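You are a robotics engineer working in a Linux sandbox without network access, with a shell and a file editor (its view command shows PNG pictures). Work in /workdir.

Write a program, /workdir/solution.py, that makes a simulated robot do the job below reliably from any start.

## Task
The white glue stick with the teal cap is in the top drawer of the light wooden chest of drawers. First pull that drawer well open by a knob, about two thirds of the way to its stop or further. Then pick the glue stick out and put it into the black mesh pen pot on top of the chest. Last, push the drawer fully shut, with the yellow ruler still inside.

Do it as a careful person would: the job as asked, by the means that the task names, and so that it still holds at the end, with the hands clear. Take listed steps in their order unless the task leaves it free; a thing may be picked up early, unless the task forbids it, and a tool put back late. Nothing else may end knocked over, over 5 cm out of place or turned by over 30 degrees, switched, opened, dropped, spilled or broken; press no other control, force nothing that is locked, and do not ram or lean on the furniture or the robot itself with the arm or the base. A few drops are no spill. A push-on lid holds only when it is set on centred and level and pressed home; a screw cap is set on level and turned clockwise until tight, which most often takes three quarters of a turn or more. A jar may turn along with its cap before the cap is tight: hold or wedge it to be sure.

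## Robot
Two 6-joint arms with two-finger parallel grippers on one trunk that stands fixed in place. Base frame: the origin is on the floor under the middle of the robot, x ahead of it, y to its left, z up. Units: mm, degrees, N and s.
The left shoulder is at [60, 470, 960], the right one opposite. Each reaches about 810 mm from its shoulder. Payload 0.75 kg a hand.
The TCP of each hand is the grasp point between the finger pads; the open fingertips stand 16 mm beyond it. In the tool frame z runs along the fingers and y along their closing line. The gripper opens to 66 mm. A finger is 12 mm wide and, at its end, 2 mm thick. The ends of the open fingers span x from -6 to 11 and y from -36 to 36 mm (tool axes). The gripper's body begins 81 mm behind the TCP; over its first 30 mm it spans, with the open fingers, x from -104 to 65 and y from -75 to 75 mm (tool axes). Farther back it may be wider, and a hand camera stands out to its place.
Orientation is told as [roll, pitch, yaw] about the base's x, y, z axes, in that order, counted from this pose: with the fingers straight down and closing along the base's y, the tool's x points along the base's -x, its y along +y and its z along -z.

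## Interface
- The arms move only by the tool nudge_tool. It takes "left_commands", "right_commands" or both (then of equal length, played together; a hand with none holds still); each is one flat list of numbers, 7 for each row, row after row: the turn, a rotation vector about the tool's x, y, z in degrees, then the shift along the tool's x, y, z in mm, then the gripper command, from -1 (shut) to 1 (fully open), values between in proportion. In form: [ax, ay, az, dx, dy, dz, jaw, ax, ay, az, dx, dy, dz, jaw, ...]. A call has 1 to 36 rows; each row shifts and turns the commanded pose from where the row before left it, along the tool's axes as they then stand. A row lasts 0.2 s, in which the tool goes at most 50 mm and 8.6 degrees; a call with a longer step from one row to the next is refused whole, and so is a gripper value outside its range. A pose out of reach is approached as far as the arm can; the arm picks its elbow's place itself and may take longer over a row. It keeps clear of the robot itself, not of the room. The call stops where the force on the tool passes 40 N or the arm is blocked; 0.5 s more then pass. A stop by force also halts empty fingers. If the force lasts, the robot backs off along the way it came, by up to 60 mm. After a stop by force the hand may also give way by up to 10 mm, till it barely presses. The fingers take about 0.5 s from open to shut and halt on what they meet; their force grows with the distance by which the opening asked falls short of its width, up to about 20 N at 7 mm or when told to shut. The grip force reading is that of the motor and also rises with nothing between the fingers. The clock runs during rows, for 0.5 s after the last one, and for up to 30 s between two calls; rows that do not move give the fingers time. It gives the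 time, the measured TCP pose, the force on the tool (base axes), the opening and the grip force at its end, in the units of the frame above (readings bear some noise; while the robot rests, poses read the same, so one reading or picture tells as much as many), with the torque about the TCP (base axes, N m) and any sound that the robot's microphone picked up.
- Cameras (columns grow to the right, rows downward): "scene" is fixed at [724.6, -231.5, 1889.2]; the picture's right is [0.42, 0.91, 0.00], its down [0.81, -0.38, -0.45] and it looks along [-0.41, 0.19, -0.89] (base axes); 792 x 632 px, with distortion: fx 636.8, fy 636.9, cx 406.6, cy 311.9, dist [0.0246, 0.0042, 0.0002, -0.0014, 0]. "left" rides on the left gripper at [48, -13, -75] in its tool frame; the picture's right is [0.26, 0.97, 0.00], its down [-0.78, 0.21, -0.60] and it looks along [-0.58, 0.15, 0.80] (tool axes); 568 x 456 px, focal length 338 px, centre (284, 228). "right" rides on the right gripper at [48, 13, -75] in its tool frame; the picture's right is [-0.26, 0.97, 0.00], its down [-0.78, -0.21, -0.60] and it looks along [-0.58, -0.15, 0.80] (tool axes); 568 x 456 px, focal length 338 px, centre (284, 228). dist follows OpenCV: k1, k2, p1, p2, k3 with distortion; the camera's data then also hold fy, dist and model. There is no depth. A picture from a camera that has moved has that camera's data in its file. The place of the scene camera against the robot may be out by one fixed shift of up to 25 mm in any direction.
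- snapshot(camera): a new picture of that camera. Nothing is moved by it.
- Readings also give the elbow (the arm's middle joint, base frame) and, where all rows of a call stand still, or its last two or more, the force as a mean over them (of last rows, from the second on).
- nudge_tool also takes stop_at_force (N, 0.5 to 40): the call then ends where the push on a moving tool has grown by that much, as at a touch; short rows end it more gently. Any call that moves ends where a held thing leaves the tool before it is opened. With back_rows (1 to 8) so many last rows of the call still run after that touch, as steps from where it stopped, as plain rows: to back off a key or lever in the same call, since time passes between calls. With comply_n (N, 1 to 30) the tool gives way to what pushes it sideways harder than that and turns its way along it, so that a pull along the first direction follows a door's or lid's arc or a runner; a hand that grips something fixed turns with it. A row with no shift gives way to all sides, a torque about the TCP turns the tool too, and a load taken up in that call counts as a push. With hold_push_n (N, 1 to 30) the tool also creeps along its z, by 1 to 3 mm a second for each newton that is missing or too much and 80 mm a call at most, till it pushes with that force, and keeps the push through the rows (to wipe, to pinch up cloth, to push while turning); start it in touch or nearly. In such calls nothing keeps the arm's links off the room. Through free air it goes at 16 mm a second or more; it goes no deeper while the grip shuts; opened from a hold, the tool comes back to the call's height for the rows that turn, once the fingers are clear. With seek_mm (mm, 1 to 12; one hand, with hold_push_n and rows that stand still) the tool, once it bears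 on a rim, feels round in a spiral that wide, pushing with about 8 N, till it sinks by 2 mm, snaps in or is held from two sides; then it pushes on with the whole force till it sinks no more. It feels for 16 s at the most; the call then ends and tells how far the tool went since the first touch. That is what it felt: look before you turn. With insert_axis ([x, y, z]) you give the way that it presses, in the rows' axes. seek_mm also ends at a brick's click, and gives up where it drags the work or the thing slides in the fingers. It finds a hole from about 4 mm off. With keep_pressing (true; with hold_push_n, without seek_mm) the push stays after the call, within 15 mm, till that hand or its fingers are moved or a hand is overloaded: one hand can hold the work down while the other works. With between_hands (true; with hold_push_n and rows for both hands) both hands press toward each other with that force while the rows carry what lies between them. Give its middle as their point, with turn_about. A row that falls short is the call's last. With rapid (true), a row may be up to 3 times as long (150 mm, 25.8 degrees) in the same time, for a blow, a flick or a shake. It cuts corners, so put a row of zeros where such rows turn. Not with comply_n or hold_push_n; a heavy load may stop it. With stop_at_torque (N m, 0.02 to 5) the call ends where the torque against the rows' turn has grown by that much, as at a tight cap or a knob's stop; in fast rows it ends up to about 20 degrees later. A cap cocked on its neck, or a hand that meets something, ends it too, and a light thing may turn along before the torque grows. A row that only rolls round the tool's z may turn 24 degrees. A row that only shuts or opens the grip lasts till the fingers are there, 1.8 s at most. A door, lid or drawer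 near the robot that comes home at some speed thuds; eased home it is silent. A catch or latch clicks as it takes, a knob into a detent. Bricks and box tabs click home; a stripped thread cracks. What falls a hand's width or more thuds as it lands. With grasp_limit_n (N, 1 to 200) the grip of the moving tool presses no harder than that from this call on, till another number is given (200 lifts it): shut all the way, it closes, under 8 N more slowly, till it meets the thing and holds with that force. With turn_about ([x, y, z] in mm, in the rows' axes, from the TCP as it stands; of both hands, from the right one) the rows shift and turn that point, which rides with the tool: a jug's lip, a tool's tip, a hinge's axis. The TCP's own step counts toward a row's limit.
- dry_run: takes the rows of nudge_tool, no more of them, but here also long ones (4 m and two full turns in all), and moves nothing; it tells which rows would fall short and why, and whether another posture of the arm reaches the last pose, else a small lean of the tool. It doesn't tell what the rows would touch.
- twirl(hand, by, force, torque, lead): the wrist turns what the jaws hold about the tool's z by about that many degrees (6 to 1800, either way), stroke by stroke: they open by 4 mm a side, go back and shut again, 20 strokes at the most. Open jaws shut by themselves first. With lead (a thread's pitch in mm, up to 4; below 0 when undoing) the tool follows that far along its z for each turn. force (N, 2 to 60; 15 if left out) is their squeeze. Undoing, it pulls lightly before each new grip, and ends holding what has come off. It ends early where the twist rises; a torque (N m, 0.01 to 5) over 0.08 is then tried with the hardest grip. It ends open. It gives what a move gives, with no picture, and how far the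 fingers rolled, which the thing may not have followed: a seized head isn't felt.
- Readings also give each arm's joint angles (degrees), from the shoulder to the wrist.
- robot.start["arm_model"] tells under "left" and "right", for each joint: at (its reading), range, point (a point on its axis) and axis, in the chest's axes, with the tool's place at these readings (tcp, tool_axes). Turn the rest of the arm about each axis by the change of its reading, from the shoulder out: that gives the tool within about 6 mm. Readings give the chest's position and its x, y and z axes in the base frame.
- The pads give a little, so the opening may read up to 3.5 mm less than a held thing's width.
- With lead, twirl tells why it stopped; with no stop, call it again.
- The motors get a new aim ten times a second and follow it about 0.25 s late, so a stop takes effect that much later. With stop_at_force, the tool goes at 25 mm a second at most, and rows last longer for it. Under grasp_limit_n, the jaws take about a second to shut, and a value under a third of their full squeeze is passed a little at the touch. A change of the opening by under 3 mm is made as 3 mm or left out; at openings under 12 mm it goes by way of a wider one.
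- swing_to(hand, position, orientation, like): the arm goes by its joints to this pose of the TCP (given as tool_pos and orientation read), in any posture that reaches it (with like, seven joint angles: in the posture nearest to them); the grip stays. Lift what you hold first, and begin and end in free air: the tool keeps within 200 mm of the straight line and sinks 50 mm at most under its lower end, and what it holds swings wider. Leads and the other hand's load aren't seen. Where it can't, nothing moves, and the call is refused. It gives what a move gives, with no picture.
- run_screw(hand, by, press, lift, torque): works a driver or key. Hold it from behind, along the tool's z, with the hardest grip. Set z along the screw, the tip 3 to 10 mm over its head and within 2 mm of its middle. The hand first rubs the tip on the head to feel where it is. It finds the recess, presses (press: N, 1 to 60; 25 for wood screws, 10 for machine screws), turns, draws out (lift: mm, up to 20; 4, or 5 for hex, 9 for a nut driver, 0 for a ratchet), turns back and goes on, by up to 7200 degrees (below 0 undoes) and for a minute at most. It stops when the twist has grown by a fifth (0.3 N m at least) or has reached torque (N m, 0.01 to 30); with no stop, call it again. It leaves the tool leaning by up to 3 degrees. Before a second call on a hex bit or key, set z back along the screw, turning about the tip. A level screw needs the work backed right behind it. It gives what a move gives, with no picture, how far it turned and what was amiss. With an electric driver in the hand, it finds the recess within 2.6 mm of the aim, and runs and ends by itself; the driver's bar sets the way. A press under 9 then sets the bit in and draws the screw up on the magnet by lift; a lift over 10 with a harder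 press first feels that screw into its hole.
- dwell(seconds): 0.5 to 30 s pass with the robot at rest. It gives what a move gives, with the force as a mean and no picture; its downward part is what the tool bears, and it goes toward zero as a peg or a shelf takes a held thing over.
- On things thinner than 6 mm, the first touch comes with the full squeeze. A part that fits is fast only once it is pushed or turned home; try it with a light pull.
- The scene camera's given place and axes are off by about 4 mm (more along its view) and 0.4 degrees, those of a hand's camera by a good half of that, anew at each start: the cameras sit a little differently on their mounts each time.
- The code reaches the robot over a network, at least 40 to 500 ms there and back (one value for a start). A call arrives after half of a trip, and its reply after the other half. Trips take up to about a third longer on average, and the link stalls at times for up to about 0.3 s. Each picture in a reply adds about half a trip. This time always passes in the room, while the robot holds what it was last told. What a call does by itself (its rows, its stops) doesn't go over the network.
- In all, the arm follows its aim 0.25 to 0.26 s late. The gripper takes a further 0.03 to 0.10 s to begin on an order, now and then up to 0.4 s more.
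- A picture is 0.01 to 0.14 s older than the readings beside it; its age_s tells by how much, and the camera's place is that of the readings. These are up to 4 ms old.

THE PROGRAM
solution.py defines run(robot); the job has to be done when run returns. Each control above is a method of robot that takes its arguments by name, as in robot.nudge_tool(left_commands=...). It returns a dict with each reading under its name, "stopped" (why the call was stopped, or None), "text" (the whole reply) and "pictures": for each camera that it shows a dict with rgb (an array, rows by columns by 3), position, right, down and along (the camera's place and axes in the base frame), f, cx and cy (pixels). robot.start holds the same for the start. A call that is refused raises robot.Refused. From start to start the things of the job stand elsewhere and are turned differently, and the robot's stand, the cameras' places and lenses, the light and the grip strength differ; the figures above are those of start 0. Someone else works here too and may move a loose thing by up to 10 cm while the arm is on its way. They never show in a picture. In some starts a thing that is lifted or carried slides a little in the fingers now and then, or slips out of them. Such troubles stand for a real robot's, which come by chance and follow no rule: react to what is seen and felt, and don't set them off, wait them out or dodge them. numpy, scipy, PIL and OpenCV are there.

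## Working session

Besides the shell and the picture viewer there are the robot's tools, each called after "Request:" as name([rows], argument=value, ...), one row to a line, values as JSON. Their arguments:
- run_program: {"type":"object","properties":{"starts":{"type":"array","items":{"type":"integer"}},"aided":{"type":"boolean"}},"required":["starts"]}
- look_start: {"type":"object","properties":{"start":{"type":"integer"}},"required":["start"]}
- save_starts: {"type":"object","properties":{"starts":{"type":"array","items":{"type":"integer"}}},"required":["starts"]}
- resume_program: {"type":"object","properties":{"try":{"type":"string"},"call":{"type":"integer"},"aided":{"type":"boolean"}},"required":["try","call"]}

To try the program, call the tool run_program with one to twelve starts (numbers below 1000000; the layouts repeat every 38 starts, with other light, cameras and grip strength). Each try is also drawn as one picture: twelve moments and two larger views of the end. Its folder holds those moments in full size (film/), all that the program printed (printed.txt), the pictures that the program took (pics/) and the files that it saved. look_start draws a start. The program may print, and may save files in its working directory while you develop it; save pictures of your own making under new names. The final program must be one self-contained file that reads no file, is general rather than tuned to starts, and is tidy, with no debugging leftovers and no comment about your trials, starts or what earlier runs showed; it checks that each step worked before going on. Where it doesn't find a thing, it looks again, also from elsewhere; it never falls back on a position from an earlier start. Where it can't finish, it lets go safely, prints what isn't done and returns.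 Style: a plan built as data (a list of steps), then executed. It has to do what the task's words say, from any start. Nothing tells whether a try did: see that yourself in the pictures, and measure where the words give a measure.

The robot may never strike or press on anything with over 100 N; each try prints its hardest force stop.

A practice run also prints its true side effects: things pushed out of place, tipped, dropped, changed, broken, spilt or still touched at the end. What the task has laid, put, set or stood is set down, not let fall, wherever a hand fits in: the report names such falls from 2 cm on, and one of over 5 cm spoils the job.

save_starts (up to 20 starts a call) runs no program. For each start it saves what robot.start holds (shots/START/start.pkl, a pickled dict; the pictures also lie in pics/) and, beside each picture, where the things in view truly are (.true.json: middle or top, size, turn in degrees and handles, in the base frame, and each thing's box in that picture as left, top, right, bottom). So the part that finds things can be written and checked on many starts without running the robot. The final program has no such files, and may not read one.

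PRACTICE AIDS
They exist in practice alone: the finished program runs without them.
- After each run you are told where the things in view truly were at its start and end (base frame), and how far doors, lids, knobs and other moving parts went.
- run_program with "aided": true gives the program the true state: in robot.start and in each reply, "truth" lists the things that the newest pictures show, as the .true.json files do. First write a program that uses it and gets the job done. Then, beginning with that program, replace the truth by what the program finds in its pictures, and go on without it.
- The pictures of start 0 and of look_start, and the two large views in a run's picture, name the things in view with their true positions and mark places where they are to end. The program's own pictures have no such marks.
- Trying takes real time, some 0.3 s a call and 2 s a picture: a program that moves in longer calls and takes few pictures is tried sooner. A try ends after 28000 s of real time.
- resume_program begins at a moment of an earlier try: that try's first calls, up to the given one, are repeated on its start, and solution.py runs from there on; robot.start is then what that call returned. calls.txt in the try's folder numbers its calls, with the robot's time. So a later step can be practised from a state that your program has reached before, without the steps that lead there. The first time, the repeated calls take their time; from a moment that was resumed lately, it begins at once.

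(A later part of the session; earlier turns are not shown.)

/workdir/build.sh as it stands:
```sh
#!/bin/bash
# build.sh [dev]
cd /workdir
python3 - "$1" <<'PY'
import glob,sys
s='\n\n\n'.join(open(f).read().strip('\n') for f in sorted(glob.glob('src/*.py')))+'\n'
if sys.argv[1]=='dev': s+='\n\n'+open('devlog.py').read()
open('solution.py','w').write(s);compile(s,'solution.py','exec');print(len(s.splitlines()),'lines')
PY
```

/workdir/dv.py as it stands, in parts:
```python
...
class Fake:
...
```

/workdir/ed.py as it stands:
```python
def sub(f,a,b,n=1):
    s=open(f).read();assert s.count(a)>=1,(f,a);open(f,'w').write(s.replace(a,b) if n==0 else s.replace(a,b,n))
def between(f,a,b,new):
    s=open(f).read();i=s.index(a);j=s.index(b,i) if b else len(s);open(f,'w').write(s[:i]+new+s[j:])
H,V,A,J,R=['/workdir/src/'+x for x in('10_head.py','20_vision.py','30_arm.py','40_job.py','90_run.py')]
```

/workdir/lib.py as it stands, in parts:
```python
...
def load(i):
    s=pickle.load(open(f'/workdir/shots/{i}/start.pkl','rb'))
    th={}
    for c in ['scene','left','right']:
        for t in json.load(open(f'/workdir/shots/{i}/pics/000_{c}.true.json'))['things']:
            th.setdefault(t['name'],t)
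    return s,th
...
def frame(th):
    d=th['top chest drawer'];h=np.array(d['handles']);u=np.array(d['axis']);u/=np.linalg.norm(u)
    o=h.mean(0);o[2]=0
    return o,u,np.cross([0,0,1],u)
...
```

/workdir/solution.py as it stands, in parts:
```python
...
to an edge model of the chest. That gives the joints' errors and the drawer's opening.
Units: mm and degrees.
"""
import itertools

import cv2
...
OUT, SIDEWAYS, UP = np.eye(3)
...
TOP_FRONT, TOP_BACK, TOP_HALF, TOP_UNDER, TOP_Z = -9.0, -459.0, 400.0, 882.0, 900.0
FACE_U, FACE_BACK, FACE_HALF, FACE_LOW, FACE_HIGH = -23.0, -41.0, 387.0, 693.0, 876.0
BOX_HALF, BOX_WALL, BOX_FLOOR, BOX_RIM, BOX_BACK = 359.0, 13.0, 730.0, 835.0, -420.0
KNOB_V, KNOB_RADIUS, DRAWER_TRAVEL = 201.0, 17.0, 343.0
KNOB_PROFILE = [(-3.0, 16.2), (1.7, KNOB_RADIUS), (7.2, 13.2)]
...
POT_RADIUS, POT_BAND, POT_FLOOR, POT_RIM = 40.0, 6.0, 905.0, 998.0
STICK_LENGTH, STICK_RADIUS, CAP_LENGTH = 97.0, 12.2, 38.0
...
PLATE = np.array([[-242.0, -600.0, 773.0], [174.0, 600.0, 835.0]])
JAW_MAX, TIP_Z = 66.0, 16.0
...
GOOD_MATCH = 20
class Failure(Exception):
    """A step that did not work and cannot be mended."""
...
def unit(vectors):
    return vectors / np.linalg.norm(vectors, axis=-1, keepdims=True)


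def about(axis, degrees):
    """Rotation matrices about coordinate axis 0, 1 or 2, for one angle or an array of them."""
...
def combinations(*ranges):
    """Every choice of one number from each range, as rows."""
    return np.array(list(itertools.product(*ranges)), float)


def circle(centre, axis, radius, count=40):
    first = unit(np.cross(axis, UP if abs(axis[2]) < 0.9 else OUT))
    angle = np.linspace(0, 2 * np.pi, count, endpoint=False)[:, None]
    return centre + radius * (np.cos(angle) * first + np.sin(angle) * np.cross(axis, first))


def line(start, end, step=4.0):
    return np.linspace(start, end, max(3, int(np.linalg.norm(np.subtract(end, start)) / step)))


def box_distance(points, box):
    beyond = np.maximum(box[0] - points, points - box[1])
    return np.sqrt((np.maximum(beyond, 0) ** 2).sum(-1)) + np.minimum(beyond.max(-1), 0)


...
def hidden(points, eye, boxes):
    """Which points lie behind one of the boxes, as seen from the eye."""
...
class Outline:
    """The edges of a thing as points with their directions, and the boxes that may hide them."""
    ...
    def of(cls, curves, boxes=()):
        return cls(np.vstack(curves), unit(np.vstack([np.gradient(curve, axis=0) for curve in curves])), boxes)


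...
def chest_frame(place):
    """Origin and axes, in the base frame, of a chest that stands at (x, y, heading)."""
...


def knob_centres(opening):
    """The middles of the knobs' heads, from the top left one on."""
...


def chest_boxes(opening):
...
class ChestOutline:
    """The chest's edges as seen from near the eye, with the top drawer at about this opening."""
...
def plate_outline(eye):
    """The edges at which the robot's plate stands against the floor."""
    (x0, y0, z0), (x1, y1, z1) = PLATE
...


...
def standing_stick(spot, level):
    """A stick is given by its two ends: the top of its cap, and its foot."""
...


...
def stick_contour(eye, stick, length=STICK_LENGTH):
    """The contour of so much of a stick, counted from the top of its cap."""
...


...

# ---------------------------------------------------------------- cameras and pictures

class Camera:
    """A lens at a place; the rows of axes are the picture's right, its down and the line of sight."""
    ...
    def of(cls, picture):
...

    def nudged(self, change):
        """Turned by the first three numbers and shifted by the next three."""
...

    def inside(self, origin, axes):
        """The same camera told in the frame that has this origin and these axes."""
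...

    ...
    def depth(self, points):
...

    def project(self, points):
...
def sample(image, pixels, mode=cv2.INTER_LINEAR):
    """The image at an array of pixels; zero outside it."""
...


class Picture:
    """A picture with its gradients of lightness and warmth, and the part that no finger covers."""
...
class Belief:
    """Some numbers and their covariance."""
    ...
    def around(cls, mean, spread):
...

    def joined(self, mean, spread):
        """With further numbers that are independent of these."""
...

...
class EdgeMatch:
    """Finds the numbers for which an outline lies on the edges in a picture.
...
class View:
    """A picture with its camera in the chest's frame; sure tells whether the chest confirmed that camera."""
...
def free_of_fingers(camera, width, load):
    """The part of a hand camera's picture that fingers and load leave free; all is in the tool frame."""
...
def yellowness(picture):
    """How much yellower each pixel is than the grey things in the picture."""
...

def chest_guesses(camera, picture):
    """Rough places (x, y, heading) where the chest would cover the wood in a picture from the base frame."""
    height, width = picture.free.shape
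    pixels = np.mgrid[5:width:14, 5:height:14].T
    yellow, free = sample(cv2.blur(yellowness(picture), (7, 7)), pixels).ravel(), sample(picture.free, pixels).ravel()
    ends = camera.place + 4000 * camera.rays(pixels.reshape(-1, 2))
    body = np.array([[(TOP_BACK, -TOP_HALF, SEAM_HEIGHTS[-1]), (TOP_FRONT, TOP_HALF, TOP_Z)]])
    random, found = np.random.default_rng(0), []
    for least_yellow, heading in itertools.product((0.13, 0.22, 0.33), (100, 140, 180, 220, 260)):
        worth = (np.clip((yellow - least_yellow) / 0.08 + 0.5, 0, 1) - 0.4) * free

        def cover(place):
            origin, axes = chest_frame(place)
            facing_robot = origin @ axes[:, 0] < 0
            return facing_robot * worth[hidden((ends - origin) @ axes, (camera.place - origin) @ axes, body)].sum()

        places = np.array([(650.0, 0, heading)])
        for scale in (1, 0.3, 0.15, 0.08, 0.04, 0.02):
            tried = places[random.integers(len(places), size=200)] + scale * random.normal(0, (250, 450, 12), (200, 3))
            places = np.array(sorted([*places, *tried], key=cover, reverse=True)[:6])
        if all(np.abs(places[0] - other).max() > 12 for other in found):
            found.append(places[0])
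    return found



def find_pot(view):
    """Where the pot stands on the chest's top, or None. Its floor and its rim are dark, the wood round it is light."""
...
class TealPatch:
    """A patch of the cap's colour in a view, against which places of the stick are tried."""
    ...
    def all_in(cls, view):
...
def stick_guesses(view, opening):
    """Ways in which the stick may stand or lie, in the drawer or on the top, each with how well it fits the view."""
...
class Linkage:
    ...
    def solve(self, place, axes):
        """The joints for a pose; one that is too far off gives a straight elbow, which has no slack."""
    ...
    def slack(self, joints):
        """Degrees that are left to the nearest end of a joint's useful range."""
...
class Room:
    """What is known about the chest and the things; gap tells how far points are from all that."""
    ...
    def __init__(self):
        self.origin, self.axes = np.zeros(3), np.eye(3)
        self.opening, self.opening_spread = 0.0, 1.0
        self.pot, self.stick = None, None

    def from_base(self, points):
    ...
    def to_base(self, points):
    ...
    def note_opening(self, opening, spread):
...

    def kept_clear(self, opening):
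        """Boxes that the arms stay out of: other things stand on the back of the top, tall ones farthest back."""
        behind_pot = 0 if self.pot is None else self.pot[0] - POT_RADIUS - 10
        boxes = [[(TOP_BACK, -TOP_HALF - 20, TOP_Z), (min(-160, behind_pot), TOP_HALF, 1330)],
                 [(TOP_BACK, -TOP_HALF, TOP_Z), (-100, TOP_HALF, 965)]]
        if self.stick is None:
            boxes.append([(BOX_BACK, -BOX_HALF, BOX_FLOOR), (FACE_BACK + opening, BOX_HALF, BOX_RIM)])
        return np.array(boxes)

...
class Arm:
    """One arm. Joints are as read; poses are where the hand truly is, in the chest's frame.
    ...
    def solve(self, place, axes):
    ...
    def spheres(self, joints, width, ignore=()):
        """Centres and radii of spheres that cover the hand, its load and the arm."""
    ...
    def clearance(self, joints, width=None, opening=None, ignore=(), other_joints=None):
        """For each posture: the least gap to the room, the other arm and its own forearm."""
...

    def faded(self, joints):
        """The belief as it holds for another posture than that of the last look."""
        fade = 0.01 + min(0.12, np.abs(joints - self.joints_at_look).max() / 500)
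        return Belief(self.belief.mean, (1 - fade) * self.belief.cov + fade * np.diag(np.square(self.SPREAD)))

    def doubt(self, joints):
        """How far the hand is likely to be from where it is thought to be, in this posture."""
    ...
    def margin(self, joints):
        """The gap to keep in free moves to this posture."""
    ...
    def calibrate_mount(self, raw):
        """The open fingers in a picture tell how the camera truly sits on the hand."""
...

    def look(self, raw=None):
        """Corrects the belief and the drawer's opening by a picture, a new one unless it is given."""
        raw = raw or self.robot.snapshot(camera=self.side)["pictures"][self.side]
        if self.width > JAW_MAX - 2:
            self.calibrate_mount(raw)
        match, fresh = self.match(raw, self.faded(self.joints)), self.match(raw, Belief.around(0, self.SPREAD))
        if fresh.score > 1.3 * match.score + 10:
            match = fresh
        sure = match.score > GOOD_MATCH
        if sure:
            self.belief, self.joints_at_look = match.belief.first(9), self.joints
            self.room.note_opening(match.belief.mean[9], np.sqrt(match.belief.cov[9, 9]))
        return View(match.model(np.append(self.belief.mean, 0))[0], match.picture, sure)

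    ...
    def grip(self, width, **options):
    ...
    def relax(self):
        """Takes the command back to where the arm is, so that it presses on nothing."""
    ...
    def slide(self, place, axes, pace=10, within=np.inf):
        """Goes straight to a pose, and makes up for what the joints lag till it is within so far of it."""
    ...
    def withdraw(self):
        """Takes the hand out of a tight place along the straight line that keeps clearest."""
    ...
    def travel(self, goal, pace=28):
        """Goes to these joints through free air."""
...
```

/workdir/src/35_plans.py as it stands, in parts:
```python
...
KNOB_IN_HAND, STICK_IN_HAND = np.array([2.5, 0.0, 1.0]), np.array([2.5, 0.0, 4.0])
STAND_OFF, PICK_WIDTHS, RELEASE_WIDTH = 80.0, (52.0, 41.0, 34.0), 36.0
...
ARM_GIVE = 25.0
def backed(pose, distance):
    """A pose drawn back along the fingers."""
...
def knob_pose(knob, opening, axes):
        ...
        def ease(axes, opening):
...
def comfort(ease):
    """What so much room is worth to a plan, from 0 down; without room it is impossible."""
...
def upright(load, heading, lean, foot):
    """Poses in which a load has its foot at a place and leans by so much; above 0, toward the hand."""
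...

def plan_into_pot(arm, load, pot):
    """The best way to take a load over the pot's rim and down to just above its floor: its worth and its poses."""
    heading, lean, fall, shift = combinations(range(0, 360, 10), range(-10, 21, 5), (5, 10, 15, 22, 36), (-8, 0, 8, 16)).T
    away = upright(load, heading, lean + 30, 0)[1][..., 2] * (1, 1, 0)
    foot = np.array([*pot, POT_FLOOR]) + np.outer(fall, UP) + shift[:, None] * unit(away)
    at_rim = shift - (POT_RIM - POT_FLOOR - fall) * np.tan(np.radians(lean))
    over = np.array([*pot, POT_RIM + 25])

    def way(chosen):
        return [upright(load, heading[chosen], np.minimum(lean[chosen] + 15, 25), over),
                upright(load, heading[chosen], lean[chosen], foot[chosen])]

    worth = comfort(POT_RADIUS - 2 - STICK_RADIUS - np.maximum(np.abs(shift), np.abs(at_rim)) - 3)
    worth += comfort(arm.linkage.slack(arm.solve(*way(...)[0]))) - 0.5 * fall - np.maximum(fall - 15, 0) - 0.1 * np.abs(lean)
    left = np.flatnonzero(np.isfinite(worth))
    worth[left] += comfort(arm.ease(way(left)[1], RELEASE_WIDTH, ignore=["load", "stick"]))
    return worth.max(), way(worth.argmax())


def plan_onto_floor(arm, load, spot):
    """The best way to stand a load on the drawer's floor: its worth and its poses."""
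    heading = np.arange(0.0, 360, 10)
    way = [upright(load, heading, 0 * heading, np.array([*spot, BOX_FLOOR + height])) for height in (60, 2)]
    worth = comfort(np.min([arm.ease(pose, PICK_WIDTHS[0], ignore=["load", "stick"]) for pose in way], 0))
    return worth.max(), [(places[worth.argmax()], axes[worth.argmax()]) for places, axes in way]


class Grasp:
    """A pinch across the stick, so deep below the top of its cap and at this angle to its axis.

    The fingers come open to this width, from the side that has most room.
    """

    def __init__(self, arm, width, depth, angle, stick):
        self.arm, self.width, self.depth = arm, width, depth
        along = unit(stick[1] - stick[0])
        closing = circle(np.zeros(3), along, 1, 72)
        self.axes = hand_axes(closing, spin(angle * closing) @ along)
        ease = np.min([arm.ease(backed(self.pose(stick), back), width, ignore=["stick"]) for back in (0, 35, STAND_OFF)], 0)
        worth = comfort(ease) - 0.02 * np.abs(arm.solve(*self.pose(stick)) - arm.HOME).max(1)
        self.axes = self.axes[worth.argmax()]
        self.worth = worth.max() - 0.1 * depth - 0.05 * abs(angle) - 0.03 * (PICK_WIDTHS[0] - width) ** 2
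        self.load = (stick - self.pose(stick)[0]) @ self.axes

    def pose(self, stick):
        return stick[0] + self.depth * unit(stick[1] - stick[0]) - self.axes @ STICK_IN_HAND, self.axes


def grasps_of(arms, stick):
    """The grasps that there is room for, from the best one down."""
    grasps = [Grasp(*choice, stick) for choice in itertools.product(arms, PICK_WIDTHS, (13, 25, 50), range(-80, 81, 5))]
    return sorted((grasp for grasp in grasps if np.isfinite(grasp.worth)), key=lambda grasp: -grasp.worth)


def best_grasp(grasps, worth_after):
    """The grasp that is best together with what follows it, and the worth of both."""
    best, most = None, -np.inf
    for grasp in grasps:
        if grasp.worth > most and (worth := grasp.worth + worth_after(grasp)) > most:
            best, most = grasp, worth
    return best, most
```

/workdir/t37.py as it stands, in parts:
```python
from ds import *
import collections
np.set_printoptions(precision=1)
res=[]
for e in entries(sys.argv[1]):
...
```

```bash
cd /workdir; cp -r src src_ctx4
cat > src/40_job.py <<'EOF'
# ---------------------------------------------------------------- the job

WELL_OPEN, FIRST_OPENING, SHUT = 240.0, 275.0, 3.0
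# The worth below which a plan is worth bettering, and that which a second pick costs.
POOR, RELAY_COST = -32.0, 20.0


def holds(arm, radius):
    """Whether the fingers are as far apart as on a round thing of this radius."""
    return -7 < arm.width - 2 * radius < 3


class Job:
    """The steps of the task, and the checks that go with them."""

    def __init__(self, robot):
        self.robot, self.room = robot, Room()
        self.arms = [Arm(robot, side, self.room) for side in ("left", "right")]
        self.arms[0].other, self.arms[1].other = self.arms[::-1]
        self.pictures, self.scene_belief = robot.start["pictures"], None
        self.widest, self.stalls, self.picked_at, self.floor_view = DRAWER_TRAVEL, 0, None, None

    # Looking.

    def snapshot(self, camera):
        return self.robot.snapshot(camera=camera)["pictures"][camera]

    def scene_picture(self, raw, camera):
        """A picture of the scene camera, in which the arms are left out."""
        covered = np.zeros(raw["rgb"].shape[:2], np.uint8)
        for arm in self.arms:
            centres, radii = arm.spheres(arm.joints, arm.width)
            sizes = (radii + arm.margin(arm.joints) / 2) * raw["f"] / camera.depth(centres)
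            for pixel, size in zip(camera.project(centres).astype(int).tolist(), sizes):
                cv2.circle(covered, pixel, int(np.clip(size, 1, 500)), 1, -1)
        return Picture(raw["rgb"], 1 - covered.astype(np.float32))

    def look_over(self, raw=None):
        """A view from the scene camera; it also corrects the drawer's opening."""
        raw, room = raw or self.snapshot("scene"), self.room
        told = Camera.of(raw)

        def camera(numbers):
            return told.nudged(numbers).inside(*chest_frame(numbers[6:]))

        expected = camera(self.scene_belief.mean)
        chest = ChestOutline(expected.place, room.opening)
        match = EdgeMatch(self.scene_picture(raw, expected), lambda numbers: (camera(numbers), chest.at(numbers[9])),
                          self.scene_belief.joined([room.opening], [room.opening_spread + 2]), 900)
        if match.score < GOOD_MATCH:
            return View(expected, match.picture)
        room.note_opening(match.belief.mean[9], np.sqrt(match.belief.cov[9, 9]) + 1)
        return View(camera(match.belief.mean), match.picture)

    def view_of(self, arm, target, distance, slope=50):
        """A view of a point by a hand's camera, from about this far and this steeply, or None."""
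        heading, tilt, roll = combinations(range(0, 360, 15), range(-30, 76, 15), range(-60, 61, 30)).T
        axes = about(2, heading) @ about(1, -tilt) @ about(2, roll) @ np.diag([-1, 1, -1])
        mount = arm.mount()
        eye = target - distance * axes @ unit(mount.axes[2] - 0.25 * mount.axes[1])
        pose = eye - axes @ mount.place, axes
        joints = arm.solve(*pose)
        fit = (arm.ease(pose, arm.width) > 5) & ~hidden(np.tile(target, (len(eye), 1)), eye, chest_boxes(self.room.opening))
        if fit.any():
            fit[fit] = arm.clearance(joints[fit], other_joints=arm.HOME) > arm.margin(arm.joints) + 10
        if not fit.any():
            return None
        cost = np.linalg.norm((joints - arm.joints) * (1, 1, 1, 0.5, 0.5, 0.5), axis=1) + 3 * np.abs(
            np.degrees(np.arcsin(unit(eye - target)[:, 2])) - slope)
        self.park(arm.other)
        arm.travel(joints[np.where(fit, cost, np.inf).argmin()])
        return arm.look()

    def views_around(self, targets):
        """Views of more and more places: from the scene camera, then from the nearer hand that gets there."""
        yield self.look_over()
        if any([self.park(arm) for arm in self.arms]):
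            yield self.look_over()
        for target, distance, slope in targets:
            shoulders = self.room.from_base(np.array([arm.linkage.shoulder for arm in self.arms]))
            for nearest in np.argsort(np.linalg.norm(shoulders - target, axis=1)):
                if view := self.view_of(self.arms[nearest], np.array(target, float), distance, slope):
                    yield view
                    break

    def see_pot(self, view):
        """Notes where a view shows the pot, and tells whether it does."""
        spot = find_pot(view) if view and view.sure else None
        if spot is not None:
            self.room.pot = spot
        return spot is not None

    def see_stick(self, view):
        """Notes where a view shows the stick, and tells whether it does."""
        room, best = self.room, 0.6
        for quality, stick in stick_guesses(view, room.opening) if view and view.sure else []:
            quality += 0.1 * (stick[0, 2] > stick[1, 2])
            if quality > best and room.has_place_for(stick) and (stick[1, 2] < TOP_Z or self.picked_at is not None):
                best, room.stick = quality, stick
        return best > 0.6

    # Finding things.

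    def find_chest(self):
        """Places the chest by the scene picture; the hands' pictures decide between the likely places."""
        pictures, room = self.pictures, self.room
        told = Camera.of(pictures["scene"])
        room.origin, room.axes = np.zeros(3), np.eye(3)
        picture, plate = self.scene_picture(pictures["scene"], told), plate_outline(told.place)
        mounted = EdgeMatch(picture, lambda change: (told.nudged(change), plate), Belief.around(0, [0.3] * 3 + [11] * 3))

        def match_near(place):
            shut = ChestOutline(told.inside(*chest_frame(place)).place, 0).at(0)
            return EdgeMatch(picture, lambda x: (told.nudged(x).inside(*chest_frame(x[6:])), shut),
                             mounted.belief.joined(place, [15, 15, 2]))

        for arm in self.arms:
            arm.calibrate_mount(pictures[arm.side])
        rough = [match_near(guess) for guess in chest_guesses(told.nudged(mounted.belief.mean), picture)]
        ranked = []
        for match in sorted(rough, key=lambda match: -match.score):
            place = match.belief.mean[6:]
            if len(ranked) < 4 and all((np.abs(place - other.mean[6:]) > (30, 30, 3)).any() for _, other in ranked):
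                match = match_near(place)
                room.origin, room.axes = chest_frame(match.belief.mean[6:])
                seen = [arm.match(pictures[arm.side], arm.belief).score for arm in self.arms]
                ranked.append((match.score + np.maximum(seen, 0).sum(), match.belief))
        score, belief = max(ranked, key=lambda entry: entry[0])
        if score < 4 * GOOD_MATCH:
            for arm in self.arms:
                arm.send(arm.linkage.between(arm.aim, arm.aim - (0, 4, 0, 0, 4, 0), 15))
            self.pictures = {camera: self.snapshot(camera) for camera in pictures}
            raise Failure("the pictures do not show it")
        room.origin, room.axes = chest_frame(belief.mean[6:])
        self.scene_belief, self.widest = belief, room.widest_opening()
        for arm in self.arms:
            arm.look(pictures[arm.side])

    def find_pot(self):
        if not any(map(self.see_pot, self.views_around([((-100, v, TOP_Z), 420, 60) for v in (-250, 0, 250)]))):
            raise Failure("the pictures do not show it")

    def find_stick(self):
        front = self.room.opening + FACE_BACK
        places = [(u, v, 800, slope) for u, slope in ((front / 2, 65), (-80, 25)) for v in (-200, 200)]
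        if self.picked_at is not None:
            places += [(*self.room.pot, TOP_Z, 65)]
        if not any(map(self.see_stick, self.views_around([(place[:3], 380, place[3]) for place in places]))):
            if self.room.opening < self.widest - 25:
                self.pull_to(self.widest - 12)
            raise Failure("the pictures do not show it")

    # The drawer.

    def park(self, arm):
        """Takes an arm home; tells whether it had to move."""
        if away := np.abs(arm.joints - arm.HOME).max() > 5:
            arm.travel(arm.HOME)
        return away

    def grip_knob(self, arm, knob, axes):
        def hold(back):
            return backed(knob_pose(knob, self.room.opening, axes), back)

        self.park(arm.other)
        arm.grip(JAW_MAX)
        if arm.doubt(arm.solve(*hold(STAND_OFF))) > 14:
            self.view_of(arm, knob_centres(self.room.opening)[knob], 300)
        arm.travel(arm.solve(*hold(STAND_OFF)))
        for back, within in ((35, 3), (0, 1.5)):
            if not arm.look().sure and back:
                raise Failure("the hand's camera does not show the chest")
            arm.slide(*hold(back), pace=8, within=within)
        arm.grip(0)
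        if not holds(arm, KNOB_RADIUS):
            raise Failure("the fingers missed the knob")

    def drag(self, arm, goal, overrun):
        """Moves the held drawer to an opening and slowly on by overrun. Tells whether it met a stop there."""
        room, way = self.room, np.sign(goal - self.room.opening)
        (track, axes), gliding, lag_in_glide, halts = arm.pose(arm.aim), False, ARM_GIVE + 10, 0
        room.opening_spread = np.hypot(room.opening_spread, 0.04 * (goal - room.opening) + 3 * way)
        while (left := way * (goal - room.opening)) > 4 - overrun and halts < 3:
            hand, step = arm.pose()[0], np.clip(left - 22, 8, 50)
            along = arm.pose(arm.aim)[0][0] + way * np.linspace(0, step, 3 + int(step / (7 if step > 15 else 3)))[1:]
            lead = way * arm.give(DRAWER_FORCE * OUT)
            path = arm.solve(np.column_stack([along, track[1] + lead[1] * np.minimum((along - hand[0]) / lead[0], 1),
                                              np.full(len(along), track[2])]), axes)
            if arm.linkage.slack(path).min() < -6:
                return False
            went = arm.send(path, **({"stop_at_force": 15} if gliding and overrun and left < 25 else {}))
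            moved, lag = way * (arm.pose()[0][0] - hand[0]), way * (arm.pose(arm.aim)[0][0] - arm.pose()[0][0])
            room.opening += way * moved
            gliding, halts = went and moved > 0.6 * step, halts + (not went)
            lag_in_glide = lag if gliding else lag_in_glide
            if not holds(arm, KNOB_RADIUS):
                room.opening_spread = 25.0
            if not holds(arm, KNOB_RADIUS) or lag > lag_in_glide + 16 or not went and left - moved < 12:
                return left - moved < 25
        return False

    def stroke(self, goal, overrun):
        """Takes the drawer by a knob as near to an opening as one hold allows. Tells whether it met a stop there."""
        arm, knob, axes, reach = plan_stroke(self.arms, self.room.opening, goal)
        self.grip_knob(arm, knob, axes)
        stopped = self.drag(arm, reach, overrun * (reach == goal))
        arm.relax()
        arm.grip(JAW_MAX)
        arm.slide(*backed(arm.pose(), STAND_OFF))
        if not arm.look().sure:
            self.look_over()
        return stopped and reach == goal

    def pull_to(self, goal):
        """Opens the drawer so far, or till it meets the robot or its stop."""
        self.room.stick = None
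        for _ in range(3):
            if goal >= self.widest:
                if self.stroke(max(self.widest, self.room.opening + 5), overrun=35):
                    self.widest, self.stalls = self.room.opening, self.stalls + 1
                    return
            elif self.room.opening < goal - 15:
                self.stroke(goal, overrun=0)

    def open_drawer(self):
        self.pull_to(FIRST_OPENING if self.widest < WELL_OPEN + 25 else min(FIRST_OPENING, self.widest - 20))

    def is_open(self):
        """Where the robot's plate is in the drawer's way, less will do once it has stalled there."""
        return self.room.opening > WELL_OPEN - 18 * min(self.stalls, 2)

    def shut_drawer(self):
        self.stroke(0.0, overrun=20)

    def is_shut(self):
        return self.is_in_pot() and self.room.opening < SHUT

    # The glue stick.

    def free_spots(self):
        """Spots on the drawer's floor, clear of its walls, on which the last view of it shows nothing."""
        room, view = self.room, self.floor_view
        spots = combinations(np.arange(room.opening + FACE_BACK - 70, 40, -35), range(-270, 271, 45), (BOX_FLOOR,))
        return [spot[:2] for spot in spots[bare(view, spots, chest_boxes(room.opening))]]

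    def choose_grasp(self, stick):
        """The best grasp of a stick for taking it to the pot, at once or by a second pick, and its worth."""
        planner, grasps = Planner(self.arms, self.room.pot), grasps_of(self.arms, stick)
        grasp, worth = best_grasp(grasps, planner.into_pot)
        if worth < POOR and grasps:
            relays = planner.relays(self.free_spots())
            return max((grasp, worth), best_grasp(grasps[:60], lambda grasp: plan_relay(
                grasp.arm, grasp.load, relays)[0] - RELAY_COST), key=lambda choice: choice[1])
        return grasp, worth

    def pick(self):
        room = self.room
        if any([self.park(arm) for arm in self.arms]) or self.floor_view is None:
            self.floor_view = self.look_over()
        grasp, worth = self.choose_grasp(room.stick)
        if worth < POOR and room.stick[1, 2] < TOP_Z and room.opening < self.widest - 12 and not self.stalls:
            opening, stick = room.opening, room.stick
            room.opening, room.stick = self.widest, stick + (self.widest - opening) * OUT
            wider = self.choose_grasp(room.stick)[1]
            room.opening, room.stick = opening, stick
            if wider > worth + 6:
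                self.floor_view = None
                return self.pull_to(self.widest)
        if grasp is None:
            raise Failure("there is no room for the hand round it")
        self.take(grasp)

    def take(self, grasp):
        arm, room, planned = grasp.arm, self.room, self.room.stick

        def follow(view, must_show):
            if not self.see_stick(view) and must_show:
                room.stick = None
                raise Failure("the hand's camera does not show it")
            if np.abs(room.stick - planned).max() > 15:
                raise Failure("it is no longer where it was")

        arm.grip(JAW_MAX)
        follow(self.view_of(arm, np.linspace(*planned, 6)[1], 240), must_show=False)
        arm.grip(grasp.width)
        arm.travel(arm.solve(*backed(grasp.pose(room.stick), STAND_OFF)))
        for back, within in ((35, 3), (0, 1.5)):
            follow(arm.look(), must_show=back > 0)
            arm.slide(*backed(grasp.pose(room.stick), back), pace=6, within=within)
        arm.grip(0)
        if not holds(arm, STICK_RADIUS):
            raise Failure("the fingers missed it")
        self.picked_at, arm.load, room.holder, room.stick = room.stick, grasp.load, arm, None
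        arm.withdraw()

    def put(self):
        arm, room = self.room.holder, self.room
        view = self.view_of(arm, np.array([*room.pot, 960]), 300, 55) or arm.look()
        if not (self.see_pot(self.look_over()) or self.see_pot(view)):
            self.find_pot()
        worth, way = plan_into_pot(arm, arm.load, room.pot)
        if worth < POOR:
            relay_worth, spot = plan_relay(arm, arm.load, Planner(self.arms, room.pot).relays(self.free_spots()))
            if relay_worth - RELAY_COST > worth:
                return self.stand_on_floor(arm, spot)
        if np.isinf(worth):
            raise Failure("the pot is out of reach")
        arm.travel(arm.solve(*way(arm.load, room.pot)[0]))
        view = arm.look()
        if not self.see_pot(self.look_over()):
            self.see_pot(view)
        self.set_down(arm, way(arm.load, room.pot), RELEASE_WIDTH)
        room.stick = None
        self.find_stick()

    def stand_on_floor(self, arm, spot):
        worth, way = plan_onto_floor(arm, arm.load, spot)
        if np.isinf(worth):
            raise Failure("there is no room to set it down")
        arm.travel(arm.solve(*way(arm.load)[0]))
        arm.look()
        self.set_down(arm, way(arm.load), PICK_WIDTHS[1])
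        self.room.stick = None

    def set_down(self, arm, way, width):
        """Takes the load from the first pose down to the second, opens the fingers so wide and draws back."""
        if arm.ease((np.array([pose[0] for pose in way]), np.array([pose[1] for pose in way])), width,
                    ignore=["load"]).min() < -1:
            raise Failure("things have shifted, and the way down is no longer free")
        arm.slide(*way[0], within=4)
        arm.slide(*way[1], pace=6, within=2.5)
        arm.grip(width)
        place, axes = arm.pose()
        self.room.stick, self.room.holder, arm.load = place + arm.load @ axes.T, None, None
        arm.withdraw()

    def is_in_pot(self):
        return self.room.in_pot(self.room.stick)

    # Ending and mending.

    def clear_hands(self):
        for arm in self.arms:
            self.park(arm)
        view = self.look_over()
        self.see_pot(view)
        self.see_stick(view)

    def is_done(self):
        return self.is_shut() and all(np.abs(arm.joints - arm.HOME).max() <= 5 for arm in self.arms)

    def recover(self):
        """Frees the hands after a step that went wrong; a stick that is still held stays held."""
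        room = self.room
        for arm in self.arms if self.scene_belief else []:
            arm.relax()
            lost = arm is room.holder and not holds(arm, STICK_RADIUS)
            if lost:
                arm.load = None
            if arm.load is None and arm.jaw == -1:
                arm.grip(min(JAW_MAX, max(RELEASE_WIDTH, arm.width + 20)))
                room.opening_spread += 3
            try:
                arm.withdraw()
            finally:
                if lost:
                    room.holder = None

    def give_up(self):
        """Stands a stick that is still held where it came from, and takes the arms home."""
        if self.room.holder:
            self.stand_on_floor(self.room.holder, self.picked_at[1, :2])
        for arm in self.arms if self.scene_belief else []:
            self.park(arm)
EOF
cat > src/90_run.py <<'EOF'
# ---------------------------------------------------------------- the plan

Step = collections.namedtuple("Step", "name act is_done")
PLAN = [
    Step("find the chest of drawers", Job.find_chest, lambda job: job.scene_belief is not None),
    Step("find the pen pot", Job.find_pot, lambda job: job.room.pot is not None),
    Step("pull the drawer well open", Job.open_drawer, Job.is_open),
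    Step("find the glue stick", Job.find_stick, lambda job: job.room.stick is not None),
    Step("pick the glue stick out", Job.pick, lambda job: job.room.holder is not None),
    Step("put the glue stick into the pen pot", Job.put, Job.is_in_pot),
    Step("push the drawer fully shut", Job.shut_drawer, Job.is_shut),
    Step("take the hands clear", Job.clear_hands, Job.is_done),
]
MOST_TRIES = 7


def steps_left(job):
    """The steps after the last one whose result holds; so a mishap leads back to the step that mends it."""
    return PLAN[max((k + 1 for k, step in enumerate(PLAN) if step.is_done(job)), default=0):]


def run(robot):
    job, tries = Job(robot), collections.Counter()

    def attempt(name, act):
        try:
            act(job)
        except (Failure, robot.Refused) as failure:
            print(f"{name}: {failure}")
            return False
        return True

    while (left := steps_left(job)) and tries[left[0]] < MOST_TRIES:
        tries[left[0]] += 1
        if not attempt(left[0].name, left[0].act):
            attempt("free the hands", Job.recover)
    if left:
        attempt("let go", Job.give_up)
    print("Not done: " + "; ".join(step.name for step in left) if left else "Done.")
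EOF
python3 - <<'EOF'
from ed import *
P='/workdir/src/35_plans.py'
sub(H,'import itertools\n','import collections\nimport itertools\n')
sub(H,'KNOB_V, KNOB_RADIUS, DRAWER_TRAVEL = 201.0, 17.0, 343.0','KNOB_V, KNOB_RADIUS, DRAWER_TRAVEL, DRAWER_FORCE = 201.0, 17.0, 343.0, 18.0')
sub(H,'Units: mm and degrees.','Units: mm, degrees and N.')
sub(V,'return found\n\n\n\n','return found\n\n\n')
sub(A,'self.pot, self.stick = None, None','self.pot, self.stick, self.holder = None, None, None')
sub(A,'        if self.stick is None:\n','        if self.stick is None and self.holder is None:\n')
sub(A,'    def kept_clear(self','''    def widest_opening(self):
        """How far the drawer can go before it meets the robot or its stop."""
        openings = np.arange(1, DRAWER_TRAVEL + 1)
        edge = line((FACE_U, -FACE_HALF, PLATE[0, 2]), (FACE_U, FACE_HALF, PLATE[0, 2]))
        gaps = box_distance(self.to_base(edge + openings[:, None, None] * OUT), PLATE).min(1)
        return float(np.cumprod(gaps > 0).sum())

    def in_pot(self, stick):
        return stick is not None and stick[0, 2] > POT_RIM - 20 and np.linalg.norm(stick[0, :2] - self.pot) < POT_RADIUS

    def has_place_for(self, stick):
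        """Whether a stick can be there: in the pot, or else clear of it and of the chest."""
        points = np.linspace(*stick, 9)[1:-1]
        gaps = [box_distance(points, box) for box in chest_boxes(self.opening)]
        gaps.append(box_distance(points - (*self.pot, 0), np.array([(0, 0, TOP_Z + POT_RADIUS), (0, 0, POT_RIM)])) - POT_RADIUS)
        return self.in_pot(stick) or np.min(gaps) > STICK_RADIUS - 10

    def kept_clear(self''')
sub(A,'    def faded(self','''    def give(self, force):
        """How far the command must run ahead for a level force: the arm is stiff along its reach, soft across it."""
        reach = unit((self.pose()[0] - self.room.from_base(self.linkage.shoulder)) * (1, 1, 0))
        return 1.6 * force - 1.4 * (force @ reach) * reach

    def faded(self''')
sub(A,'    def look(self, raw=None):','''    def see_load(self, raw):
        """Corrects where the stick sits between the fingers, in which it may slide and swivel."""
        mount, held = self.mount(), self.load
        view = View(mount, Picture(raw["rgb"], free_of_fingers(mount, self.width, None)))

        def slid(numbers):
            return (held - STICK_IN_HAND) @ about(1, numbers[2]).T + STICK_IN_HAND + (numbers[0], 0, numbers[1])

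        fits = [patch.fit(slid, [0, 0, 0], [6, 6, 15]) for patch in TealPatch.all_in(view)]
        numbers, quality = max(fits, key=lambda fit: fit[1], default=(None, 0))
        if quality > 0.6:
            body = EdgeMatch(view.picture, lambda x: (mount, Outline.of([stick_contour(mount.place, slid(x))])),
                             Belief.around(numbers, [1.5, 1.5, 5]), 600, noise=2)
            self.load = slid(body.belief.mean)

    def look(self, raw=None):''')
sub(A,'''            self.calibrate_mount(raw)
        match, fresh''','''            self.calibrate_mount(raw)
        if self.load is not None:
            self.see_load(raw)
        match, fresh''')
between(P,'def plan_into_pot','class Grasp','''def plan_into_pot(arm, load, pot):
    """The worth of the best way to take a load over the pot's rim and down to just above its floor.

    With it comes a function that gives the two poses of that way for any load and place of the pot.
    """
    heading, lean, fall, shift = combinations(range(0, 360, 10), range(-10, 21, 5), (5, 10, 15, 22, 36), (-8, 0, 8, 16)).T
    away = upright(load, heading, lean + 30, 0)[1][..., 2] * (1, 1, 0)
    foot = np.outer(POT_FLOOR + fall, UP) + shift[:, None] * unit(away)
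    at_rim = shift - (POT_RIM - POT_FLOOR - fall) * np.tan(np.radians(lean))

    def way(chosen, load, pot):
        return [upright(load, heading[chosen], np.minimum(lean[chosen] + 15, 25), np.array([*pot, POT_RIM + 25])),
                upright(load, heading[chosen], lean[chosen], foot[chosen] + (*pot, 0))]

    worth = comfort(POT_RADIUS - 2 - STICK_RADIUS - np.maximum(np.abs(shift), np.abs(at_rim)) - 3)
    worth += comfort(arm.linkage.slack(arm.solve(*way(..., load, pot)[0])))
    worth -= 0.5 * fall + np.maximum(fall - 15, 0) + 0.1 * np.abs(lean)
    left = np.flatnonzero(np.isfinite(worth))
    worth[left] += comfort(arm.ease(way(left, load, pot)[1], RELEASE_WIDTH, ignore=["load", "stick"]))
    return worth.max(), functools.partial(way, worth.argmax())


def plan_onto_floor(arm, load, spot):
    """The same for standing a load on the drawer's floor."""
    heading = np.arange(0.0, 360, 10)

    def way(chosen, load):
        return [upright(load, heading[chosen], 0 * heading[chosen], np.array([*spot, BOX_FLOOR + height]))
                for height in (45, 1)]

    worth = comfort(np.min([arm.ease(pose, PICK_WIDTHS[1], ignore=["load", "stick"]) for pose in way(..., load)], 0))
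    return worth.max(), functools.partial(way, worth.argmax())


def plan_relay(arm, load, relays):
    """Of relay spots, each with the worth of going on from there: the best to stand a load on, and its worth."""
    return max(((plan_onto_floor(arm, load, spot)[0] + worth, spot) for worth, spot in relays),
               key=lambda relay: relay[0], default=(-np.inf, None))


''')
sub(H,'import itertools\n','import functools\nimport itertools\n')
sub(P,'self.arm, self.width, self.depth = arm, width, depth','self.arm, self.width, self.depth, self.angle = arm, width, depth, angle')
between(P,'def grasps_of','def best_grasp','''def grasps_of(arms, stick, widths=PICK_WIDTHS, depths=(13, 25, 50), spacing=5):
    """The grasps that there is room for, from the best one down."""
    grasps = [Grasp(*choice, stick) for choice in itertools.product(arms, widths, depths, range(-80, 81, spacing))]
    return sorted((grasp for grasp in grasps if np.isfinite(grasp.worth)), key=lambda grasp: -grasp.worth)


''')
open(P,'a').write('''

class Planner:
    """Tells what grasps and places are worth for getting the stick into a pot."""

    def __init__(self, arms, pot):
        self.arms, self.pot, self.known = arms, pot, {}

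    def into_pot(self, grasp):
        kind = grasp.arm, grasp.depth, grasp.angle
        if kind not in self.known:
            self.known[kind] = plan_into_pot(grasp.arm, grasp.load, self.pot)[0]
        return self.known[kind]

    def relays(self, spots):
        """The spots from which a standing stick is best taken to the pot, each after its worth."""
        worths = [best_grasp(grasps_of(self.arms, standing_stick(spot, BOX_FLOOR), PICK_WIDTHS[:1], (13,), 10),
                             self.into_pot)[1] for spot in spots]
        return [(worth, spot) for worth, spot in zip(worths, spots) if worth > max(worths) - 15]
''')
open(V,'a').write('''

def bare(view, spots, boxes, radius=30):
    """For each spot on a floor: whether the view shows it, evenly coloured like most of that floor."""
    camera, picture = view.camera, view.picture
    points = spots[:, None] + np.vstack([circle(np.zeros(3), UP, share * radius, 16) for share in (0.3, 0.65, 1)])
    pixels = camera.project(points)
    shown = (sample(picture.free, pixels).min(1) > 0.99) & ~hidden(spots, camera.place, boxes)
    if not shown.any():
        return shown
    yellow = sample(yellowness(picture), pixels)
    return shown & (np.abs(yellow - np.median(yellow[shown])).max(1) < 0.4)
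''')
EOF
cat > devlog.py <<'EOF'
# ---- development logging
import pickle, time, traceback, copy
np.set_printoptions(suppress=True, linewidth=220, precision=1)
LOG = []
TRACE = []
_print = print
def trace(*a): TRACE.append(' '.join(str(x) for x in a))
def print(*a, **k): trace('PRINT', *a); _print(*a, **k)
class Spy:
    def __init__(s, r): s.r = r; s.start = r.start; s.truth = r.start.get('truth') or []; s.n = 0; s.Refused = r.Refused; s.frame = None; s.seen = {}; s.note()
    def note(s):
        for t in s.truth:
            s.seen[t['name']] = t
            if t['name'] == 'top chest drawer' and s.frame is None:
                u = unit(np.array(t['axis'])); s.frame = np.array(t['handles']).mean(0) * (1, 1, 0) - u * t['now'], np.column_stack([u, np.cross(UP, u), UP])
    def at(s, name):
        for t in s.truth:
            if t['name'] == name and s.frame: return (np.array(t['centre']) - s.frame[0]) @ s.frame[1], t.get('tilt')
    def nudge_tool(s, **k):
        r = s.r.nudge_tool(**k); s.n += 1; s.last = r
        if r['stopped']: trace('   STOPPED', r['stopped'][:110])
        for l in r['text'].split('\n'):
            if 'sound' in l.lower() or 'heard' in l.lower(): trace('   SOUND', l[:100])
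        return r
    def dwell(s, **k): s.n += 1; return s.r.dwell(**k)
    def snapshot(s, **k):
        r = s.r.snapshot(**k); s.n += 1; s.truth = r.get('truth') or []; s.raw = r['pictures'][k['camera']]; s.note(); return r
def tr(arm_or_job, name):
    for t in arm_or_job.robot.truth:
        if t['name'] == name: return t
def slim(raw): return {k: v for k, v in raw.items() if k != 'rgb'}
def state(room): return {k: (getattr(v, 'side', v)) for k, v in room.__dict__.items()}
def lshow(l): return None if l is None else f'{l[0]} ang {np.degrees(np.arctan2(l[0,0]-l[1,0], l[1,2]-l[0,2])):.0f}'
_look, _send, _match, _over, _sp, _ss, _sl = Arm.look, Arm.send, Arm.match, Job.look_over, Job.see_pot, Job.see_stick, Arm.see_load
def look(self, raw=None):
    before = dict(side=self.side, belief=(self.belief.mean.copy(), self.belief.cov.copy()), room=state(self.room), width=self.width, load=self.load, joints=self.joints.copy(), at_look=self.joints_at_look.copy())
    p0 = self.pose(); self.scores = []
    v = _look(self, raw); p1 = self.pose(); d = tr(self, 'top chest drawer')
    LOG.append(dict(before, n=self.robot.n, raw=slim(raw or self.robot.raw), mount=self.mount_change.copy(), told=(self.told_mount.place, self.told_mount.axes), cam=(v.camera.place, v.camera.axes), after=self.belief.mean.copy(), opening=self.room.opening, truth=self.robot.truth, sure=v.sure, load_after=self.load))
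    trace(f'  #{self.robot.n} look {self.side} scores {np.round(self.scores)} err {self.belief.mean} t {self.room.opening:.1f}+-{self.room.opening_spread:.1f} true {d and d["now"]} jump {p1[0]-p0[0]} at {p1[0]}')
    if self.load is not None: trace(f'     load {lshow(before["load"])} -> {lshow(self.load)} centre {p1[0] + p1[1] @ self.load.mean(0)} tilt {np.degrees(np.arccos((p1[1] @ unit(self.load[0] - self.load[1]))[2] * .99999)):.0f} true {self.robot.at("glue stick")}')
    return v
def over(self, raw=None):
    before = dict(side='scene', room=state(self.room)); v = _over(self, raw); d = tr(self, 'top chest drawer')
    LOG.append(dict(before, n=self.robot.n, raw=slim(raw or self.robot.raw), cam=(v.camera.place, v.camera.axes), opening=self.room.opening, truth=self.robot.truth, free=np.packbits(v.picture.free > 0.5)))
    trace(f'  #{self.robot.n} scene t {self.room.opening:.1f}+-{self.room.opening_spread:.1f} true {d and d["now"]}')
    return v
def sp(self, view):
    r = _sp(self, view); trace(f'     pot {r} {self.room.pot} true {self.robot.at("pen pot")}'); return r
def ss(self, view):
    r = _ss(self, view); s = self.room.stick; trace(f'     stick {r} {None if s is None else s.mean(0)} true {self.robot.at("glue stick")}'); return r
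def match(self, raw, b):
    m = _match(self, raw, b); self.__dict__.setdefault('scores', []).append(m.score); return m
def send(self, path, **k):
    ok = _send(self, path, **k); r = self.robot.last; p = self.pose()
    trace(f'  #{self.robot.n} {self.side[0]} {len(path)} at {p[0]} lag {self.pose(self.aim)[0]-p[0]} q {self.joints.round().astype(int)} F {(np.array(r[self.side+"_force"])@self.room.axes).round().astype(int)} w {self.width} T {r["time"]}')
    return ok
Arm.look, Arm.send, Arm.match, Job.look_over, Job.see_pot, Job.see_stick = look, send, match, over, sp, ss
def brief(y):
    if isinstance(y, Grasp): return f'Grasp({y.arm.side} w{y.width} d{y.depth} a{y.angle} z{(y.axes[:,2]*10).round(1)} {y.worth:.0f})'
    if isinstance(y, (tuple, list)): return [brief(z) for z in y]
    if isinstance(y, np.ndarray) and y.shape == (3, 3): return (y[:, 2] * 10).round(1).tolist()
    if isinstance(y, np.ndarray): return y.round(1).tolist()
    if isinstance(y, float): return round(float(y), 1)
    if isinstance(y, (View, functools.partial)): return '.'
    return getattr(y, 'side', y)
def traced(f, name, args=True):
    def g(*a, **k):
        t0 = time.process_time()
        if args: trace('>', name, brief(a[1:]))
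        r = f(*a, **k)
        if r is not None and not isinstance(r, View) or time.process_time() - t0 > 10: trace('<', name, str(brief(r))[:300], f'cpu {time.process_time()-t0:.1f}')
        return r
    return g
for name in 'find_chest find_pot find_stick view_of grip_knob drag stroke pull_to free_spots choose_grasp pick take put stand_on_floor set_down clear_hands recover give_up'.split(): setattr(Job, name, traced(getattr(Job, name), name))
Arm.withdraw = traced(Arm.withdraw, 'withdraw')
plan_stroke = traced(plan_stroke, 'plan_stroke', False)
PLAN = [Step(s.name, getattr(Job, s.act.__name__), s.is_done) for s in PLAN]
_run = run
def run(robot):
    spy = Spy(robot)
    try: _run(spy)
    except BaseException: print(traceback.format_exc())
    open('trace.txt', 'w').write('\n'.join(TRACE) + '\n')
    pickle.dump(LOG, open('log.pkl', 'wb'))
EOF
./build.sh dev; python3 -m pyflakes solution.py 2>/dev/null | head
cat > tv1.py <<'EOF'
from dv import *
for i in map(int,sys.argv[1:]):
    s,th=load(i);job=Job(Fake(s));t0=time.time()
    try: job.find_chest()
    except (Failure,AttributeError) as e: print(i,'FAIL',e);continue
    o,u,v=frame(th)
    pot=(np.array(th['pen pot']['centre'])-o)@np.column_stack([u,v,UP])
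    r=find_pot(job.look_over(s['pictures']['scene']))
    print(i,'chest',((job.room.origin-o)@job.room.axes)[:2],f'{np.degrees(job.room.axes[:,0]@v):.1f}','pot',None if r is None else r-pot[:2],f'wide {job.widest} t {job.room.opening:.1f} {time.time()-t0:.0f}s',flush=True)
EOF
export OMP_NUM_THREADS=1; (python3 tv1.py $(seq 0 2 37) > v/o1.txt 2>&1 &  python3 tv1.py $(seq 1 2 37) > v/o2.txt 2>&1; wait); sort -n v/o1.txt v/o2.txt
```

```text
1618 lines
0 chest [-0.3 -0.9] 0.2 pot [ 2.9 -1.9] wide 343.0 t 0.6 21s
1 chest [-10.6 -13.3] -0.0 pot [ 3.5 -0. ] wide 223.0 t 0.1 22s
2 chest [-3.5 -3.5] -0.1 pot [ 3.  -0.8] wide 225.0 t 2.0 25s
3 chest [1.2 0.2] 0.0 pot [ 2.7 -2.2] wide 343.0 t 0.3 21s
4 chest [-4.9 -4.3] 0.1 pot [2.1 0.1] wide 343.0 t 0.2 21s
5 chest [3.3 2. ] -0.0 pot [ 2.4 -2. ] wide 343.0 t 0.0 21s
6 chest [-1.3 -2.5] 0.1 pot [ 1.6 -2.7] wide 343.0 t 0.7 23s
7 chest [-4.6 -6.2] -0.0 pot [ 3.2 -0. ] wide 343.0 t 1.0 22s
8 chest [15.1 14.9] 0.2 pot [ 3.2 -4.5] wide 325.0 t 0.1 23s
9 chest [ 0.6 -1.2] -0.0 pot [ 2.7 -1.9] wide 324.0 t 0.6 21s
10 chest [-1.8 -1.7] 0.0 pot [ 2.5 -2.5] wide 343.0 t 0.0 21s
11 chest [-1.8 -1.9] 0.2 pot [ 3.7 -1.2] wide 343.0 t 0.1 22s
12 chest [-0.3 -2.2] 0.1 pot [ 3.  -1.9] wide 343.0 t 0.8 19s
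13 chest [ 0.4 -1.1] 0.1 pot [ 1.6 -1.6] wide 343.0 t 0.0 22s
14 chest [1.1 0.6] 0.1 pot [ 1.4 -1.3] wide 343.0 t 0.3 20s
15 chest [-3.1 -1.5] 0.0 pot [ 2.4 -0.9] wide 343.0 t 0.6 22s
16 chest [-0.3 -1.7] 0.1 pot [ 2. -2.] wide 324.0 t 0.2 19s
17 chest [ 1.3 -1. ] 0.1 pot [ 2.4 -1.8] wide 343.0 t 0.6 19s
18 chest [-0.8 -2.5] 0.1 pot [ 2.9 -1.9] wide 343.0 t 0.9 20s
19 chest [-1.8 -3.4] -0.1 pot [ 2.  -0.8] wide 343.0 t 0.5 20s
20 chest [ -9.  -10.7] -0.0 pot [ 4.  -0.4] wide 343.0 t 1.0 21s
21 chest [0.5 2. ] 0.1 pot [ 2.9 -3.9] wide 227.0 t 0.6 19s
22 chest [0.9 0.3] 0.1 pot [ 4.2 -2.7] wide 325.0 t 0.7 19s
23 chest [ 1.3 -0.8] -0.0 pot [ 3.1 -1.8] wide 343.0 t 0.0 20s
24 chest [2.2 1.4] -0.0 pot [ 2.8 -2.9] wide 343.0 t 0.3 18s
25 chest [ 0.8 -0.8] -0.0 pot [ 2.  -0.4] wide 343.0 t 0.9 19s
26 chest [4.5 4.6] 0.3 pot [ 1.4 -2.8] wide 343.0 t 0.5 20s
27 chest [-0.2  1.4] 0.2 pot [ 3.5 -3.3] wide 343.0 t 0.1 19s
28 chest [-0.8 -3. ] 0.2 pot [ 1.8 -0.6] wide 343.0 t 0.3 20s
29 chest [-1.4 -2.2] 0.2 pot [ 2.3 -1.3] wide 343.0 t 0.0 20s
30 chest [ 0.1 -1.1] 0.0 pot [ 2.8 -2.4] wide 343.0 t 0.0 19s
31 chest [4.6 4. ] -0.0 pot [ 2.8 -0.3] wide 343.0 t 0.1 19s
32 chest [-0.3 -1.6] 0.1 pot [ 2.3 -0.9] wide 343.0 t 0.2 20s
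33 chest [2.9 1.4] -0.1 pot [ 2.7 -0.9] wide 343.0 t 0.4 20s
34 chest [ 2.4 -0.4] 0.0 pot [ 3.1 -2. ] wide 323.0 t 0.9 18s
35 chest [-0.3 -1.6] -0.0 pot [3.5 0.5] wide 343.0 t 0.6 21s
36 chest [-1.9 -1.4] 0.1 pot [ 2.4 -3. ] wide 326.0 t 0.0 20s
37 chest [2.4 1. ] -0.1 pot [ 3.1 -2. ] wide 343.0 t 0.7 19s
```

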